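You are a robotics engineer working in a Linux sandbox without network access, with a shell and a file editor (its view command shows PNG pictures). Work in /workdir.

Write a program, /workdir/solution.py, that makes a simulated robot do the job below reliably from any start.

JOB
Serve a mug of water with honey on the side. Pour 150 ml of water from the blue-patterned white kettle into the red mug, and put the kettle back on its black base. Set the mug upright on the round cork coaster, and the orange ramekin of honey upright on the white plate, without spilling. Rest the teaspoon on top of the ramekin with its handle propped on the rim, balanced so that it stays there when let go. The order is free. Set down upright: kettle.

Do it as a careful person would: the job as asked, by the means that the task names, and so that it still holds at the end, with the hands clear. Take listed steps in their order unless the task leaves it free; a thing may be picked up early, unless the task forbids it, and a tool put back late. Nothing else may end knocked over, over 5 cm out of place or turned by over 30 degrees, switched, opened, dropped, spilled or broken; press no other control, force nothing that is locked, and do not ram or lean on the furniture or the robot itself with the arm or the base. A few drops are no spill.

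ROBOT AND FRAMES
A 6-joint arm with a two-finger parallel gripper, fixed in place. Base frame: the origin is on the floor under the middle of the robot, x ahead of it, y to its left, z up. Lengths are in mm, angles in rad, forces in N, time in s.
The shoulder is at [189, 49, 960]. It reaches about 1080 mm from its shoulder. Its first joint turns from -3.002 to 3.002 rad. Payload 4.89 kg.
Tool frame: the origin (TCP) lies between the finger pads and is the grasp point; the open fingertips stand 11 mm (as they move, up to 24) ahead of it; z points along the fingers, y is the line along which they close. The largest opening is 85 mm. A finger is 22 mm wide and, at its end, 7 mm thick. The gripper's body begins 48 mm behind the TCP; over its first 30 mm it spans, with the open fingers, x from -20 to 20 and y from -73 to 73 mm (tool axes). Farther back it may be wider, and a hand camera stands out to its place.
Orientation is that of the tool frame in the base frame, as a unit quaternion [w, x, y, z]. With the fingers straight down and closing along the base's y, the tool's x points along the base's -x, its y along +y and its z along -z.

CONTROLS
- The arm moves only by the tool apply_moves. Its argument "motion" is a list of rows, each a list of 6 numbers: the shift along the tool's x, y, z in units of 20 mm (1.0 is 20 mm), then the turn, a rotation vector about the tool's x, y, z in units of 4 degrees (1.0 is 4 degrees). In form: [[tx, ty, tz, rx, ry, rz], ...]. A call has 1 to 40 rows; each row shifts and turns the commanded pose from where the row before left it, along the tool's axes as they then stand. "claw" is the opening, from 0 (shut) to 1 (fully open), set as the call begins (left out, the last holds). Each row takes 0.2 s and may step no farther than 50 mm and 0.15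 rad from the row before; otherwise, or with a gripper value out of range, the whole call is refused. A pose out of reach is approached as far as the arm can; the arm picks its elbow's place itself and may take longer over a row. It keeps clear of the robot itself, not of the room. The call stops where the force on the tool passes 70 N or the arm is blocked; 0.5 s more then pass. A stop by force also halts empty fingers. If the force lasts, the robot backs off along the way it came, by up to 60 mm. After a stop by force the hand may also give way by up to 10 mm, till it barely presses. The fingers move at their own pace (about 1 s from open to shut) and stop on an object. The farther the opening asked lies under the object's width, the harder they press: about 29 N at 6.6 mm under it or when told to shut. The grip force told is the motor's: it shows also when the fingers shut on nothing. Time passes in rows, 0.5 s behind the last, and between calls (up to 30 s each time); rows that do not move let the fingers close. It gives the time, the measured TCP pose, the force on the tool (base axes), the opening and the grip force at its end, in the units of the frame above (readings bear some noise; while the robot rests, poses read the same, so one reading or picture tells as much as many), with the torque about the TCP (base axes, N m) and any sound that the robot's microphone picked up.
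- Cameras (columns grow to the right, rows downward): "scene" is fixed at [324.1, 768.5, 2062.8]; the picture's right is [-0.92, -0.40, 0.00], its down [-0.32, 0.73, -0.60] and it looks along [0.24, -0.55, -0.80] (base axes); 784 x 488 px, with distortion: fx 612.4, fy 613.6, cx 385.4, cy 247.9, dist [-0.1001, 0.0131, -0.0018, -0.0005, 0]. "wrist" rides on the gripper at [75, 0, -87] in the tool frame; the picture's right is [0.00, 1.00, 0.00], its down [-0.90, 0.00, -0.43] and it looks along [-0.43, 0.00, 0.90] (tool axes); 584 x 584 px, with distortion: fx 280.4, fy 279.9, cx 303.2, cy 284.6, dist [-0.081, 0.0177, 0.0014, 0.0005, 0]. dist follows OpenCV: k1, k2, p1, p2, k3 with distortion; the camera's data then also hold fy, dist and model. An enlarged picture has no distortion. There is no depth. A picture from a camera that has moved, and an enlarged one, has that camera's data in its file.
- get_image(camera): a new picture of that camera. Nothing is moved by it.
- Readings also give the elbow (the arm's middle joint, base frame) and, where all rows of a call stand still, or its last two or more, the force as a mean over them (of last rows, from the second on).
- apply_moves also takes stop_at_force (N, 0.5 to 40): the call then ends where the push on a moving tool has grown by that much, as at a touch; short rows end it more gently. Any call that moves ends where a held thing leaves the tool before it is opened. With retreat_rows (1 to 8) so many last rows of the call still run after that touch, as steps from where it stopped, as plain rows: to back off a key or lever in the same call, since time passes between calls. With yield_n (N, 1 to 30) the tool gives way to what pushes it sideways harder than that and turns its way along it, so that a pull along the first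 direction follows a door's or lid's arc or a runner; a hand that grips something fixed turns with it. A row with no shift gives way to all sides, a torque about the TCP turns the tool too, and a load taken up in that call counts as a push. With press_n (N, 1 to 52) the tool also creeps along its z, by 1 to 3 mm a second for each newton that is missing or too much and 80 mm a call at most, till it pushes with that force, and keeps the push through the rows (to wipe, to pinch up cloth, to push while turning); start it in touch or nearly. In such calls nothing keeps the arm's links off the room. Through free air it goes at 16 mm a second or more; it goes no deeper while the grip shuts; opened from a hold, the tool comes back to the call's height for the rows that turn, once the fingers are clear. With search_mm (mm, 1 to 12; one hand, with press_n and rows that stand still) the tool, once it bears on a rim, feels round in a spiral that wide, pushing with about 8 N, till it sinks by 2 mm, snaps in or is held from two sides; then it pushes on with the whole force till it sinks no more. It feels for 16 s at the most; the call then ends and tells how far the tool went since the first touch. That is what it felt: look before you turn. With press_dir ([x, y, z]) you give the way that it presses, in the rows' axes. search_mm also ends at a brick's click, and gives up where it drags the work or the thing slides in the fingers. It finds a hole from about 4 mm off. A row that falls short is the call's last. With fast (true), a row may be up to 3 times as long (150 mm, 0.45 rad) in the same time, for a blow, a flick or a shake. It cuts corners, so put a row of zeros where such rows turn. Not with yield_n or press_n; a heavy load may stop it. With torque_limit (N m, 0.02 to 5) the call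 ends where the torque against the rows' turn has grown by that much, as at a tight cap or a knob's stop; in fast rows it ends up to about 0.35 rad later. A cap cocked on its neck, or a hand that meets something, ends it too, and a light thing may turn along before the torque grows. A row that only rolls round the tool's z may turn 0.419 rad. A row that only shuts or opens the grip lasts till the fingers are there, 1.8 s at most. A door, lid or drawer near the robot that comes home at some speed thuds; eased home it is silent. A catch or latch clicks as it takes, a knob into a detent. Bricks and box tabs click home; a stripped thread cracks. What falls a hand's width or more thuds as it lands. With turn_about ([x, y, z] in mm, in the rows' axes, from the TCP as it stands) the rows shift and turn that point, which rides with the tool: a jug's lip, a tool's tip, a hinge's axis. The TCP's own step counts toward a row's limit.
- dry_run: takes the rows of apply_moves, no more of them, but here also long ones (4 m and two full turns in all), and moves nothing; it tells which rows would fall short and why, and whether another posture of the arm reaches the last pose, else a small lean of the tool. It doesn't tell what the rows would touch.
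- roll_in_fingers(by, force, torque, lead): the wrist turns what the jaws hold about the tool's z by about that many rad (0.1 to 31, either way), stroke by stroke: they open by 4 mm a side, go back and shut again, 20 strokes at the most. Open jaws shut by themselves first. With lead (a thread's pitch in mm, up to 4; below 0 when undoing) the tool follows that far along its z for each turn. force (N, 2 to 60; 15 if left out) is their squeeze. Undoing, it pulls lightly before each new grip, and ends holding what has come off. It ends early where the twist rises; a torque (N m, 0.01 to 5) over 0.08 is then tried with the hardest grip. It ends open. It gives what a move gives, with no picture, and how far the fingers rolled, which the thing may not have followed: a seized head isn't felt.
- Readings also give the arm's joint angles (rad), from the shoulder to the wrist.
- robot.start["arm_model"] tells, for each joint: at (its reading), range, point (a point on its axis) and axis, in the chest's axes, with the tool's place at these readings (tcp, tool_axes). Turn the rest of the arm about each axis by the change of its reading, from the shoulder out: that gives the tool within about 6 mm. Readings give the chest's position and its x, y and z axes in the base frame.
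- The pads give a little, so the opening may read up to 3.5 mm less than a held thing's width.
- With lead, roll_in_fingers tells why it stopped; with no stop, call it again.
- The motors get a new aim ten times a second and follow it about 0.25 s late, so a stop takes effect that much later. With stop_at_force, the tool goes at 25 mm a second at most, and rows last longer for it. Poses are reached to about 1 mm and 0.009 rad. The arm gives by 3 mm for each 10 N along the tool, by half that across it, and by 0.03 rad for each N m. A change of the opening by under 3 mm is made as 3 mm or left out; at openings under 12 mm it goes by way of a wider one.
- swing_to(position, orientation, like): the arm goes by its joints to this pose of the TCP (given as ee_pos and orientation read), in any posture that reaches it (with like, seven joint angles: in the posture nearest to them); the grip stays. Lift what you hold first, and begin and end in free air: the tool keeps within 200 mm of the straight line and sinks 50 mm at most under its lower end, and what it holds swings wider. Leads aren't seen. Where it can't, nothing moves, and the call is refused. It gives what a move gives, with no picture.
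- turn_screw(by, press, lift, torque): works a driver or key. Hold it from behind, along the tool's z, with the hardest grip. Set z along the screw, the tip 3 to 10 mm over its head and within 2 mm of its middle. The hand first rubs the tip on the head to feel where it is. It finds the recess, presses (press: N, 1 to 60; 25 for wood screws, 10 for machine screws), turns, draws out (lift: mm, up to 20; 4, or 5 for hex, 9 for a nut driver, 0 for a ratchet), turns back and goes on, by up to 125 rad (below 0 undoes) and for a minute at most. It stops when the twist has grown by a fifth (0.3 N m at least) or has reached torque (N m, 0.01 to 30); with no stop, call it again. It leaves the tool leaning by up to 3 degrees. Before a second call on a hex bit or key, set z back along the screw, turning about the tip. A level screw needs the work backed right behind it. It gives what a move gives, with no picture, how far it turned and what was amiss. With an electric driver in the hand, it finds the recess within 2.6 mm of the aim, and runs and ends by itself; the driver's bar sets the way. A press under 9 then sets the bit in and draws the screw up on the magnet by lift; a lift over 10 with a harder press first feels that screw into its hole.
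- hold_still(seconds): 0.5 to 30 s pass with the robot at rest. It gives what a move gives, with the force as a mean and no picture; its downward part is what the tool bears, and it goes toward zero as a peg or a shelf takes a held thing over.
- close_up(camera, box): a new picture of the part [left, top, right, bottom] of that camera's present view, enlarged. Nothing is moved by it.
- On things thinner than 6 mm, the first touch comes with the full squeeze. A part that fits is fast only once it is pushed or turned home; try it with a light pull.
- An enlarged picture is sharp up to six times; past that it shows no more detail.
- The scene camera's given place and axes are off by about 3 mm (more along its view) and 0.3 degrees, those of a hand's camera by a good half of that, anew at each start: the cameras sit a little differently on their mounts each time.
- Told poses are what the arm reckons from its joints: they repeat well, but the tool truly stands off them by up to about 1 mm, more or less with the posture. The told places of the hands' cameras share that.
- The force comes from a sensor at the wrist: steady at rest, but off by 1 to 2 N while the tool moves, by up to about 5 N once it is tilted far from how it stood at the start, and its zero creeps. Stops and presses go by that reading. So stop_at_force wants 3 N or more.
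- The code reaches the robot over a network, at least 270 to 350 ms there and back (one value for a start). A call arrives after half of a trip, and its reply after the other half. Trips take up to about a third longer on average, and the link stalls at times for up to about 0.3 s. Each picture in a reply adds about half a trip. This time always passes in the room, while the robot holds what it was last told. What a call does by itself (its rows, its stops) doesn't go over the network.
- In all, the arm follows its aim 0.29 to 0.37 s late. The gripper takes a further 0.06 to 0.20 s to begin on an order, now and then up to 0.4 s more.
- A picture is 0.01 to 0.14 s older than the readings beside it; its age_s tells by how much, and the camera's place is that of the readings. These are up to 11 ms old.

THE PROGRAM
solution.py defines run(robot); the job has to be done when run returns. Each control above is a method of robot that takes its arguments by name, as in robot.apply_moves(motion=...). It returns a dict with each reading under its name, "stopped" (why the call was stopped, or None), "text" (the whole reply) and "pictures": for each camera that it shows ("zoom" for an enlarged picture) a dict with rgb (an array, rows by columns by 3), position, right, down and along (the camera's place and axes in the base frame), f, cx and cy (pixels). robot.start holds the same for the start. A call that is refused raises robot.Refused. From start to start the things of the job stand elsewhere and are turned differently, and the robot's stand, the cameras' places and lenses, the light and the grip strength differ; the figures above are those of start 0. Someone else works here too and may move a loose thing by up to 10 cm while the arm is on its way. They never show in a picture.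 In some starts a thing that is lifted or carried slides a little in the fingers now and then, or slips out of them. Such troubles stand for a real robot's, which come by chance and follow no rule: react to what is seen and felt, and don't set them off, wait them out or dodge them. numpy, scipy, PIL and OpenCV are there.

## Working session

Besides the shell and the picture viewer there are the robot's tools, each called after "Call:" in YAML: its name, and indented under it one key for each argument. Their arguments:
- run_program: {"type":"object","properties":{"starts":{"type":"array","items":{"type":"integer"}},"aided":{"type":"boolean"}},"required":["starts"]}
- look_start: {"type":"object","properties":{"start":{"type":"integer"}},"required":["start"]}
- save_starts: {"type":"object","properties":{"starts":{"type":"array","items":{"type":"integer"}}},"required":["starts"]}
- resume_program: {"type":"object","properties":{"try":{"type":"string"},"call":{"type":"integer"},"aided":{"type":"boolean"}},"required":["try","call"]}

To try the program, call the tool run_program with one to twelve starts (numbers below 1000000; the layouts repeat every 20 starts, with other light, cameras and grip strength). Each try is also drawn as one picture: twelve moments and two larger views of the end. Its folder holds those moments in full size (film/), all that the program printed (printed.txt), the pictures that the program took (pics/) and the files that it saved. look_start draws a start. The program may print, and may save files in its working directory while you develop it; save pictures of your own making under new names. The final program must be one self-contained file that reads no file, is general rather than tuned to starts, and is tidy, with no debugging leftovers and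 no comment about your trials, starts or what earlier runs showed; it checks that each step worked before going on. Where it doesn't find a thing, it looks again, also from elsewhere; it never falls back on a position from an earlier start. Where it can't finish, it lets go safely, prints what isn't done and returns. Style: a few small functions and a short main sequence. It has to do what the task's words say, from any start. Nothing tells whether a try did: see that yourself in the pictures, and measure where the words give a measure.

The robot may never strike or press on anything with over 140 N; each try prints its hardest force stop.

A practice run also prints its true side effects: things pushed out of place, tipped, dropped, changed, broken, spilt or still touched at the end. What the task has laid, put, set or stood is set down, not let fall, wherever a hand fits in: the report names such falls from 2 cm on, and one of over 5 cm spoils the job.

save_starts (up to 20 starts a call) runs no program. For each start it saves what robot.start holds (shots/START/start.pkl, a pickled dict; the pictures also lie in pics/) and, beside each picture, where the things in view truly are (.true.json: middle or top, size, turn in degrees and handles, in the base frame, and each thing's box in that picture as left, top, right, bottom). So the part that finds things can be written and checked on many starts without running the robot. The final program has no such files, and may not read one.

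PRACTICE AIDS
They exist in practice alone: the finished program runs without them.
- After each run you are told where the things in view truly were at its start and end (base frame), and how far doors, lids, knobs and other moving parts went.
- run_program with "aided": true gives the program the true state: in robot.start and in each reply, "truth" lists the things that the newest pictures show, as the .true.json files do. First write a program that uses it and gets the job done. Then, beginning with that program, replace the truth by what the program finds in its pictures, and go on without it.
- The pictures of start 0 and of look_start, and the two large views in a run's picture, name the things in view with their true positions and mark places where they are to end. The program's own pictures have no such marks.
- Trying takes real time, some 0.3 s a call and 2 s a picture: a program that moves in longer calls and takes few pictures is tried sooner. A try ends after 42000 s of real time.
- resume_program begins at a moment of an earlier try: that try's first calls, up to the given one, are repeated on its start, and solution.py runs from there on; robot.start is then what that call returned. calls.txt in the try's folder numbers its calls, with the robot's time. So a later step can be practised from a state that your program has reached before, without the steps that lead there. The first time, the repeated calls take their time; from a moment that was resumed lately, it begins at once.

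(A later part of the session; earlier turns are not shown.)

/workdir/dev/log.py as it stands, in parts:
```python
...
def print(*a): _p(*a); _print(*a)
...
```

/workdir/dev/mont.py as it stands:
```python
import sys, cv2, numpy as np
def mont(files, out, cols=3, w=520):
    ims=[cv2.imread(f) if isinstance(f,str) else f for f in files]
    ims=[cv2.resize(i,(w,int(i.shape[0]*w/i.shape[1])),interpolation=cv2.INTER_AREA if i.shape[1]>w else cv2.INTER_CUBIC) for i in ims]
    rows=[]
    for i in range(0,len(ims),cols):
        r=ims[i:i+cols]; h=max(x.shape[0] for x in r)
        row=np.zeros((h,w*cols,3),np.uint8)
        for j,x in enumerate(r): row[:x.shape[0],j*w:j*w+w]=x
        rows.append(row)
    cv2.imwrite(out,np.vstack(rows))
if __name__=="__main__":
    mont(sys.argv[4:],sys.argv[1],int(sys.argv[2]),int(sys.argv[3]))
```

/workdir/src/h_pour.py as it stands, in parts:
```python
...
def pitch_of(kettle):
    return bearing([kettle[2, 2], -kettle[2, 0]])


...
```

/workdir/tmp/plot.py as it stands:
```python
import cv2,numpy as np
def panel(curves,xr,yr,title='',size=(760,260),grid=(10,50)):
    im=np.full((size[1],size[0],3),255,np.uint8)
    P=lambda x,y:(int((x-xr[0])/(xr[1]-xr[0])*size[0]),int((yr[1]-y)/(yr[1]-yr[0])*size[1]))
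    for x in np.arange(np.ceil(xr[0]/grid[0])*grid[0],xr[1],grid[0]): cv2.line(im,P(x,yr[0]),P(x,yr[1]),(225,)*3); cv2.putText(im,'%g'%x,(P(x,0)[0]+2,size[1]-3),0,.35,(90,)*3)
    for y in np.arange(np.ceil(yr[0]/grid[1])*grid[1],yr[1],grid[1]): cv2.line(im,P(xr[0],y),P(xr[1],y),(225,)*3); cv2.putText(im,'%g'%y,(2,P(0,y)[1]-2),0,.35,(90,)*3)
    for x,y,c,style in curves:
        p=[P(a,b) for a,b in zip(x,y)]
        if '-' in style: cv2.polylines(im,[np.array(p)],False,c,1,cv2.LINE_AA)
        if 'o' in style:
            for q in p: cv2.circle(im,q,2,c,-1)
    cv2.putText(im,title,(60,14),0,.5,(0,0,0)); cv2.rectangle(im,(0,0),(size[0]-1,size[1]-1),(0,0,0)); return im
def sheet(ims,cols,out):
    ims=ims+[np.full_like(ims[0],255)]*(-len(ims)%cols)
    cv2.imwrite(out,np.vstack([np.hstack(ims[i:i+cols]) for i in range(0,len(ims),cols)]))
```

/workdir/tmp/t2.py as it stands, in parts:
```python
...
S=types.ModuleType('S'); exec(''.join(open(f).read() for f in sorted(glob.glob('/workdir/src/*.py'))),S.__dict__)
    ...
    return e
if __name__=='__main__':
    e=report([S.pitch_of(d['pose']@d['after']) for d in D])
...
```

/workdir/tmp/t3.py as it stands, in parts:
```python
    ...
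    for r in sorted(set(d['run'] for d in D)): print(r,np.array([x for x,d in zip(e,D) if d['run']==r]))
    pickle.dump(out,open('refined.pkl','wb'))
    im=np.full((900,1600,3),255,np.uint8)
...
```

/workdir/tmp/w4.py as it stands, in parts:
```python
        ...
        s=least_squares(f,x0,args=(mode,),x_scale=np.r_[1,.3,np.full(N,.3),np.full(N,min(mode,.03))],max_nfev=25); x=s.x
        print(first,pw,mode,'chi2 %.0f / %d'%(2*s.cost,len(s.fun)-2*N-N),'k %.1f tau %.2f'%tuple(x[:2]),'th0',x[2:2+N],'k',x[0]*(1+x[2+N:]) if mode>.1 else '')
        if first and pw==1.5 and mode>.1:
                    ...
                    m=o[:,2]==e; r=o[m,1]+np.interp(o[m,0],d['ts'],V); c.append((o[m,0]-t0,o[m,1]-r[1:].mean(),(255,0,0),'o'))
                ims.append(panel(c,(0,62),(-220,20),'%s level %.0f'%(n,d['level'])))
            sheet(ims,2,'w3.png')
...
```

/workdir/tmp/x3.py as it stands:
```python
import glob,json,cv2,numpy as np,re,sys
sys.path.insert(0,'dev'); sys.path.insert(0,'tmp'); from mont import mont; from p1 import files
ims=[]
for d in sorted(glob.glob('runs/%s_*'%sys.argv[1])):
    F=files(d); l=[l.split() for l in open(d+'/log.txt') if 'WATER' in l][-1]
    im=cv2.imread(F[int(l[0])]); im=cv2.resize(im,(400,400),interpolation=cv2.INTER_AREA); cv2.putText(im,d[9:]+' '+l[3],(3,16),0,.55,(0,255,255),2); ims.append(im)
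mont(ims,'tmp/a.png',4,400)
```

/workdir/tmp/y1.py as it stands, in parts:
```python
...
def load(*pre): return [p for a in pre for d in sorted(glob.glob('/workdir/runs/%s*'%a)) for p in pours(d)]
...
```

View /workdir/tmp/a.png

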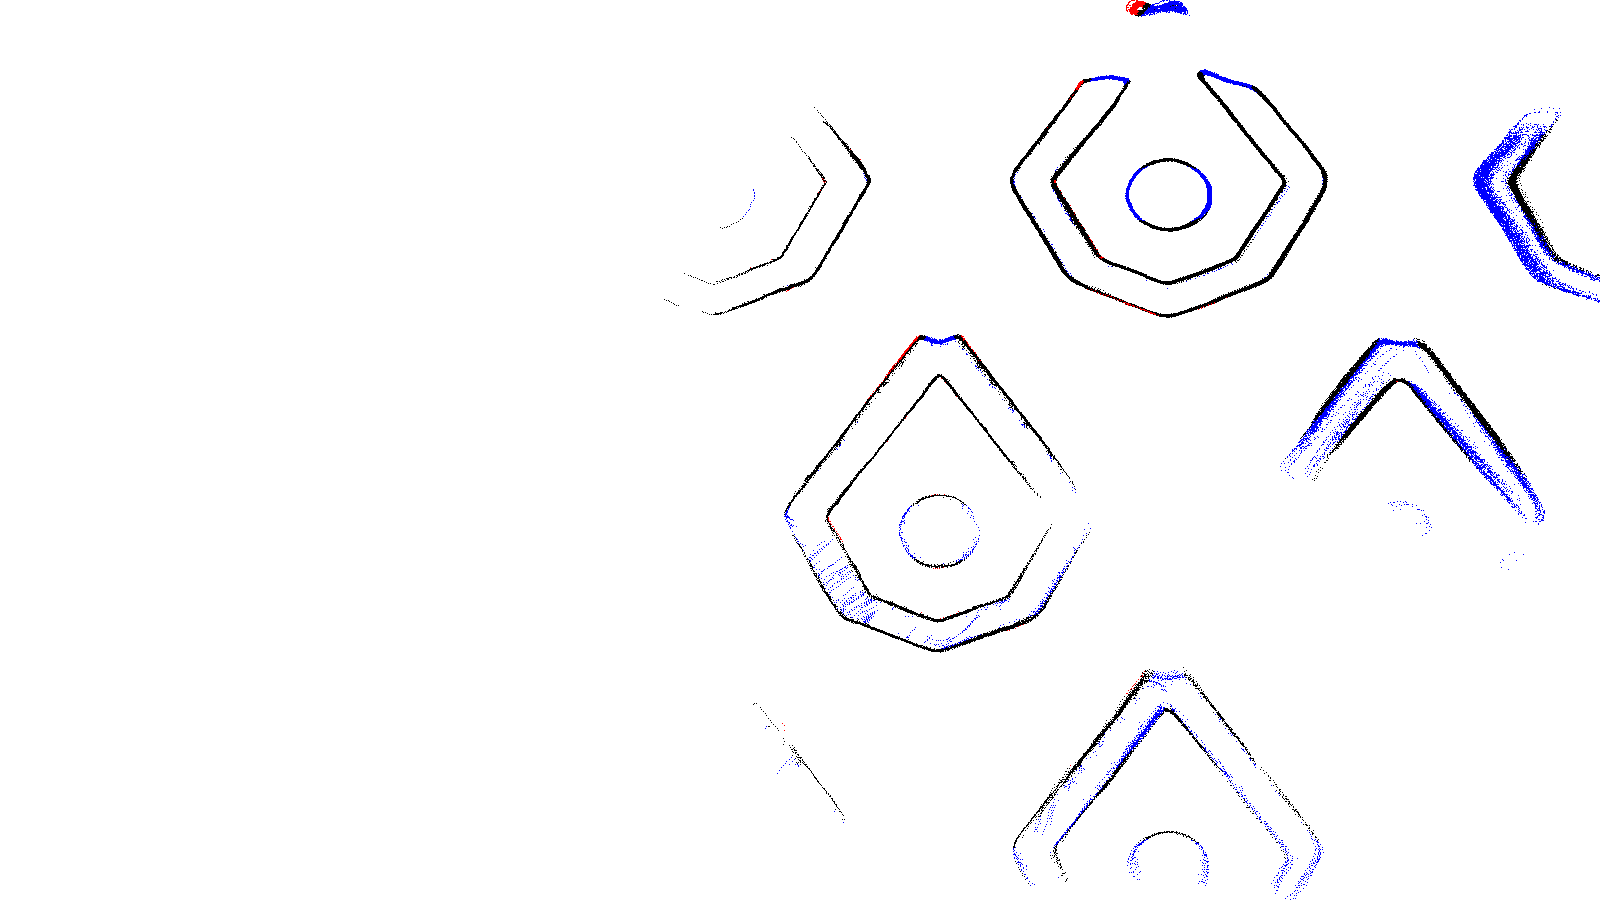

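```bash
cd /workdir/tmp && cat > y2.py <<'E'
import y1,pickle,numpy as np,t2
from t2 import S,D as TD
from scipy.optimize import least_squares
from plot import *
from numpy.linalg import inv
REF={(d['run'].replace('_start','/'),d['n']):o[0] for d,o in zip(TD,pickle.load(open('refined.pkl','rb')))}
def prep(p):
    St=p['steps']; knots=[]; obs=[]; pitches=[]
    for e,s in enumerate(St):
        k=[REF[p['name'],n] for n in range(s['n']+1,(St[e+1]['n'] if e+1<len(St) else s['n']+2)) if (p['name'],n) in REF]
        th=S.pitch_of(k[0]) if k else s['track'][0] if s['track'] else 50; s['th']=th
        if knots: knots.append((s['t0']+.33,knots[-1][1]))
        knots.append((s['t0']+.33+.2*s['rows'],th))
        for a,b,v in s['means']: obs.append(((a+b)/2+(.25 if p['name'][:3]!='017' else 0),v,e,(1.8 if a-s['t0']>.9 else 7)))
        for t,v in s['inst'][1:]: obs.append((t,v,e,10))
    knots=np.array(knots); ts=np.arange(knots[0,0],knots[-1,0]+.5,.1); o=np.array(sorted(obs)); t=o[:,0]; th=np.interp(ts,*knots.T)
    tt=np.interp(t,ts,th); tt-=tt.mean()
    C=4.5**2*np.exp(-abs(t[:,None]-t)/6)+np.diag(o[:,3]**2)+30**2*(o[:,2][:,None]==o[:,2])+1000**2+2**2*np.outer(tt,tt)
    p.update(ts=ts,th=th,obs=o,W=inv(np.linalg.cholesky(C))); return p
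def sim(d,th0,k,model,q,curve=0):
    V=np.zeros(len(d['ts'])); v=0; f=lambda th:k*((th-72)+curve*(th-72)**2/2); eq=np.maximum(f(d['th'])-f(th0),0); a=b=0
    for i in range(len(V)):
        if model=='pow':
            h=eq[i]-v
            if h>0: v+=min(h,.1*30/q[0]*(h/30)**q[1])
        elif model=='two':
            if eq[i]>v or eq[i]>0 and d['th'][i]>=d['th'][i-1]: a+=max(eq[i]-a,0)*min(.1/q[0],1); b+=max(eq[i]-b,0)*.1/q[1]; v=q[2]*a+(1-q[2])*b
        V[i]=v
    return V
def res(d,V): o=d['obs']; return d['W']@(o[:,1]-o[:,1].mean()+np.interp(o[:,0],d['ts'],V))
if __name__=='__main__':
    P=[prep(p) for p in y1.load('017','020') if p['before']==0]; N=len(P)
    for p in P: print(p['name'],np.array([s['th'] for s in p['steps']][-8:-1]),np.array([s['roll']-s['th'] for s in p['steps']][-7:-1]).round(2).tolist())
    for model,q0 in (('pow',[5,1.5]),('two',[1,5,.5])):
      for cv in (1e-5,.05):
        def f(x): return np.r_[np.concatenate([np.r_[res(d,V:=sim(d,x[i],x[N],model,x[N+2:],x[N+1])),(V[-1]-d['level'])/3] for i,d in enumerate(P)]),x[N+1]/cv]
        x0=np.r_[[d['th'].max()-d['level']/20-.7 for d in P],20,0,q0]
        s=least_squares(f,x0,x_scale=np.r_[np.full(N,.3),1,min(cv,.01),np.abs(q0)*.1],max_nfev=20); x=s.x; sd=np.sqrt(np.diag(inv(s.jac.T@s.jac)))
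        print(model,'chi2 %.0f / %d'%(2*s.cost,len(s.fun)-2*N),'par',x[N:].round(3).tolist(),'sd',sd[N:].round(3).tolist(),'th0',x[:N],flush=True)
      ims=[]
      for i,d in enumerate(P):
        V=sim(d,x[i],x[N],model,x[N+2:],x[N+1]); o=d['obs']; o=o[o[:,3]<9]; t0=d['ts'][-1]-62; c=[(d['ts']-t0,-V,(0,0,255),'-')]
        for e in np.unique(o[:,2]):
            m=o[:,2]==e; r=o[m,1]+np.interp(o[m,0],d['ts'],V); c.append((o[m,0]-t0,o[m,1]-r[1:].mean(),(255,0,0),'o'))
        ims.append(panel(c,(0,62),(-220,20),'%s level %.0f'%(d['name'],d['level']),size=(530,200)))
      sheet(ims,3,'w3_%s.png'%model)
E
python3 y2.py
```

```text
017/0 [68.29 70.84 72.88 75.31 76.39 77.29 78.25] [83.63, 83.73, 83.86, 83.98, 84.03, 84.11]
017/12 [57.4  60.33 63.66 72.34 75.01 76.97 78.  ] [63.95, 70.22, 70.4, 70.72, 70.96, 70.95]
017/14 [65.03 66.44 66.88 67.33 70.06 71.55 72.66] [76.57, 78.84, 80.96, 81.17, 81.39, 81.44]
017/16 [62.01 61.79 65.99 68.78 71.6  72.35 73.66] [90.77, 90.98, 91.26, 91.57, 91.77, 91.91]
017/18 [65.91 70.72 73.04 75.22 76.6  77.35 78.05] [82.89, 83.17, 83.35, 83.29, 83.46, 83.56]
017/19 [63.85 64.88 66.15 68.75 70.78 72.78 73.87] [80.2, 81.64, 81.74, 81.72, 82.01, 82.16]
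017/2 [65.44 67.75 70.27 71.14 72.79 73.95 74.61] [71.33, 71.56, 73.38, 73.28, 73.47, 73.48]
017/3 [61.32 66.02 68.79 71.25 73.73 74.78 75.87] [105.27, 105.73, 105.68, 105.83, 105.85, 105.83]
017/5 [63.85 64.93 65.75 68.16 70.66 72.36 73.57] [78.12, 79.97, 80.38, 80.88, 80.84, 81.03]
017/7 [59.98 67.05 73.96 76.26 78.23 79.18 80.3 ] [93.86, 94.52, 95.3, 95.3, 95.47, 95.8]
020/1 [57.6  59.18 61.95 64.58 71.23 75.44 76.42] [75.82, 79.99, 84.55, 84.77, 85.02, 85.13]
020/10 [60.6  67.57 73.1  74.83 75.27] [70.74, 71.18, 71.52, 71.59, 71.66]
020/11 [57.7  62.11 69.15 73.99 75.04] [71.58, 70.79, 70.94, 71.21, 71.39]
020/120 [59.48 65.95 68.23 71.8  75.07] [71.06, 71.79, 76.55, 77.99, 78.2]
020/123 [57.4  59.57 63.93 70.79 76.27 80.14 80.93] [68.89, 71.38, 71.48, 71.76, 72.07, 72.0]
020/13 [58.2  58.3  58.94 64.46 71.45 75.53 76.17] [67.44, 69.62, 71.31, 71.28, 71.48, 71.56]
020/15 [55.2  57.   61.41 68.11 73.51 75.49 76.3 ] [102.13, 102.17, 103.24, 104.9, 105.68, 105.65]
020/17 [58.2  60.38 66.63 70.18 74.52 76.69 77.07] [70.8, 71.63, 74.62, 75.44, 75.65, 75.76]
020/4 [61.11 63.76 67.08 71.57 76.76 79.16 80.04] [76.12, 79.85, 81.23, 81.48, 81.73, 81.82]
020/6 [58.1  60.95 65.75 67.76 73.31 77.11] [71.34, 71.35, 73.51, 78.46, 79.35, 79.77]
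020/8 [59.49 60.85 65.17 72.14 74.37 74.84] [76.17, 82.01, 84.52, 84.78, 84.9, 85.06]
020/9 [58.3  60.01 66.92 71.32 73.93] [69.97, 71.22, 71.59, 71.71, 71.95]
pow chi2 811 / 629 par [21.997, -0.0, 29.358, 2.856] sd [0.59, 0.0, 29.876, 0.563] th0 [69.46 70.58 64.13 65.07 69.02 63.84 66.4  67.02 64.91 69.62 67.67 66.66 66.33 65.8  70.57 65.9  66.33 67.49 69.96 67.85 67.2  65.01]
pow chi2 810 / 629 par [22.133, -0.009, 33.244, 2.923] sd [0.638, 0.011, 36.199, 0.594] th0 [69.32 70.43 64.37 65.24 68.9  64.09 66.49 67.06 65.09 69.37 67.66 66.73 66.42 65.91 70.24 65.99 66.39 67.47 69.71 67.8  67.26 65.18]
two chi2 820 / 629 par [21.643, -0.0, 0.927, 5.359, 0.357] sd [0.499, 0.0, 0.248, 1.024, 0.077] th0 [70.69 71.87 65.44 66.36 70.26 65.08 67.7  68.26 66.2  70.87 68.86 67.83 67.53 66.9  71.78 67.06 67.56 68.64 71.19 68.92 68.33 66.14]
two chi2 819 / 629 par [21.821, -0.01, 1.074, 6.153, 0.406] sd [0.559, 0.01, 0.236, 1.441, 0.078] th0 [70.54 71.72 65.62 66.5  70.13 65.29 67.75 68.29 66.34 70.59 68.84 67.88 67.6  66.98 71.45 67.12 67.6  68.6  70.93 68.85 68.37 66.27]
```

View /workdir/tmp/w3_two.png

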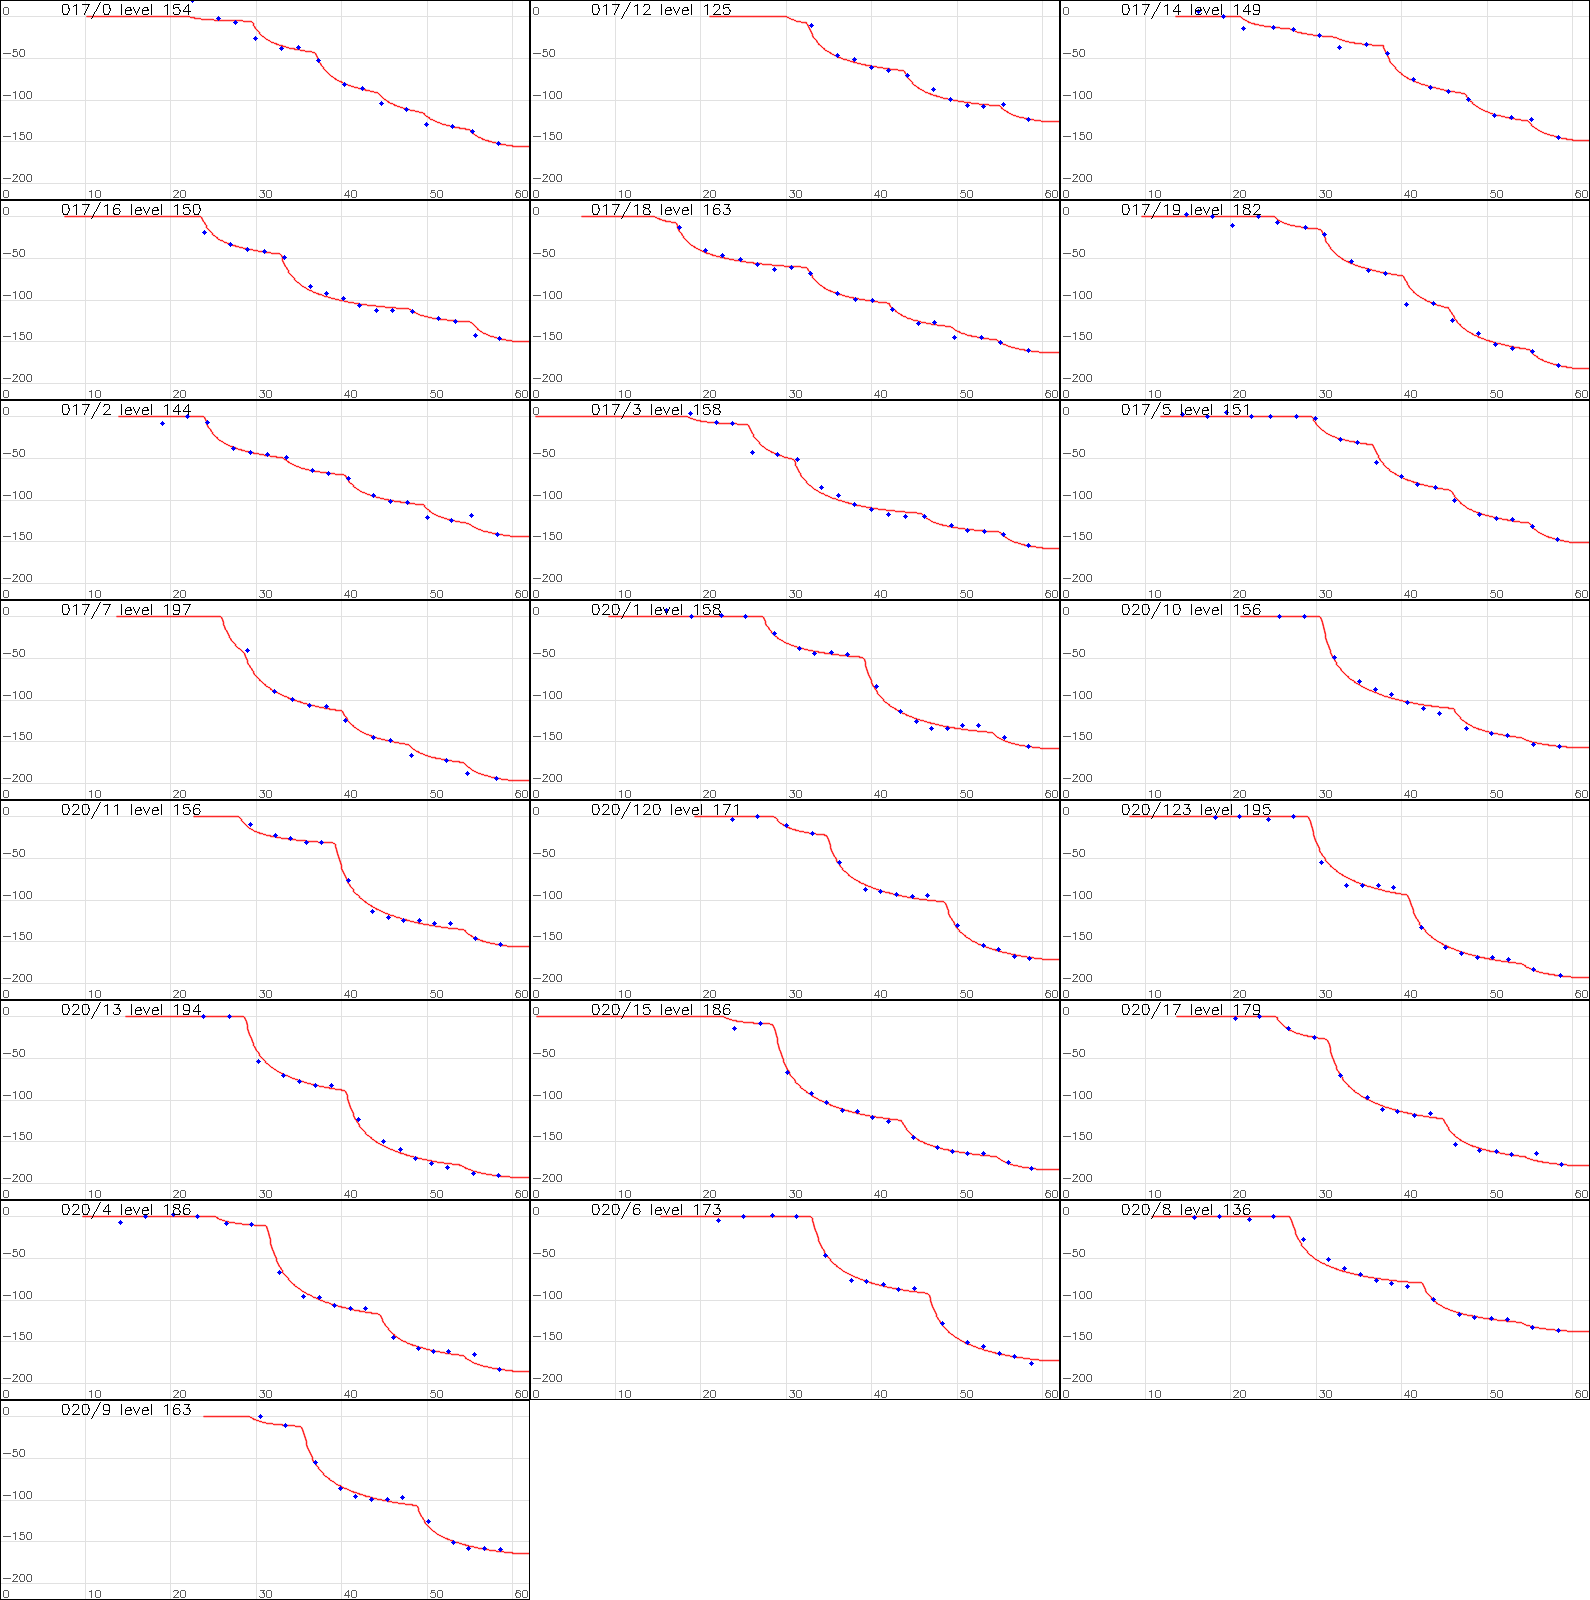

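```bash
cd /workdir && python3 tmp/x3.py 017 && cp tmp/a.png tmp/b.png; for s in 10 11 120 17 9; do ls runs/020_start$s/film | tr '\n' ' '; echo; done; cd tmp; python3 - <<'E'
from t2 import *
R=pickle.load(open('refined.pkl','rb'))
for r in sorted(set(d['run'] for d in D)): print(r,np.array([np.degrees(np.arcsin(o[0][2,1])) for o,d in zip(R,D) if d['run']==r]).round(1))
E
```

```text
00_0s.png 01_27s.png 02_46s.png 03_70s.png 04_87s.png 05_123s.png 06_145s.png 07_178s.png 08_213s.png 09_264s.png 10_310s.png 11_367s.png 
00_0s.png 01_20s.png 02_47s.png 03_66s.png 04_85s.png 05_105s.png 06_135s.png 07_156s.png 08_188s.png 09_225s.png 10_280s.png 11_316s.png 
00_0s.png 01_21s.png 02_47s.png 03_67s.png 04_85s.png 05_114s.png 06_139s.png 07_166s.png 08_198s.png 09_235s.png 10_293s.png 11_328s.png 
00_0s.png 01_20s.png 02_46s.png 03_65s.png 04_84s.png 05_104s.png 06_135s.png 07_158s.png 08_188s.png 09_228s.png 10_281s.png 11_330s.png 
00_0s.png 01_21s.png 02_47s.png 03_65s.png 04_84s.png 05_116s.png 06_141s.png 07_172s.png 08_201s.png 09_241s.png 10_300s.png 11_336s.png 
017_start0 [0.7 0.9 0.9 0.8 0.5 0.1 0.4 0.3 0.4]
017_start12 [ 1.5  1.5 -0.6 -0.3 -0.9 -0.9]
017_start14 [0.8 0.7 1.2 0.9 1.3 0.7 0.5 0.6]
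017_start16 [ 0.6  0.6  1.3  1.3  1.5  0.3 -0.3 -0.6 -0.8 -1.1]
017_start18 [0.9 1.  0.5 0.4 0.1 0.7 0.4 0.1]
017_start19 [ 0.5  1.   0.7  0.8  0.7  0.3  0.4 -0.1 -0.3]
017_start2 [ 0.4  0.3  0.1 -0.1  0.1 -0.2 -0.1  0.1]
017_start3 [ 0.1 -0.6 -0.4 -0.8 -1.1 -1.1 -1.2]
017_start5 [ 1.   1.   0.7  0.8  0.6 -0.2 -0.3 -0.5]
017_start7 [ 0.7  1.4  1.1 -1.4 -2.6 -2.2 -2.  -1.2 -1.3]
019_start10 [1.1 1.1]
019_start12 [0.6]
019_start16 [0.4]
019_start19 [0.5 1.4]
019_start7 [0.6]
020_start1 [0.6 1.1 1.2 0.7 1.  0.8]
020_start10 [-0.1  0.4  0.6  0.6  0.7]
020_start11 [1.  1.5 2.2 2.2]
020_start120 [0.7 0.6 1.  2.1 1.9]
020_start123 [0.8 0.5 1.  1.  1.3 1. ]
020_start13 [ 0.5  0.1 -0.   0.4  0.5]
020_start15 [-0.8 -2.  -0.5  0.1  0.4]
020_start17 [0.6 0.9 0.6 0.8 0.8 1. ]
020_start4 [0.8 1.  1.8 1.2 1.3 0.8 1.3]
020_start6 [0.7 0.8 1.6 1.4 1.5 0.7]
020_start8 [1.  0.5 1.4 0.8 0.8 1.1 2.4 1.2 1.3 1.2]
020_start9 [0.6 1.  0.7 0.7]
```

```bash
cd /workdir && python3 dev/mont.py tmp/a.png 2 790 runs/020_start10/film/07_178s.png runs/020_start120/film/07_166s.png runs/020_start17/film/08_188s.png runs/020_start9/film/07_172s.png; python3 -c "
import cv2; print(cv2.imread('/workdir/runs/020_start9/film/07_172s.png').shape)"
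```

```text
(400, 640, 3)
```

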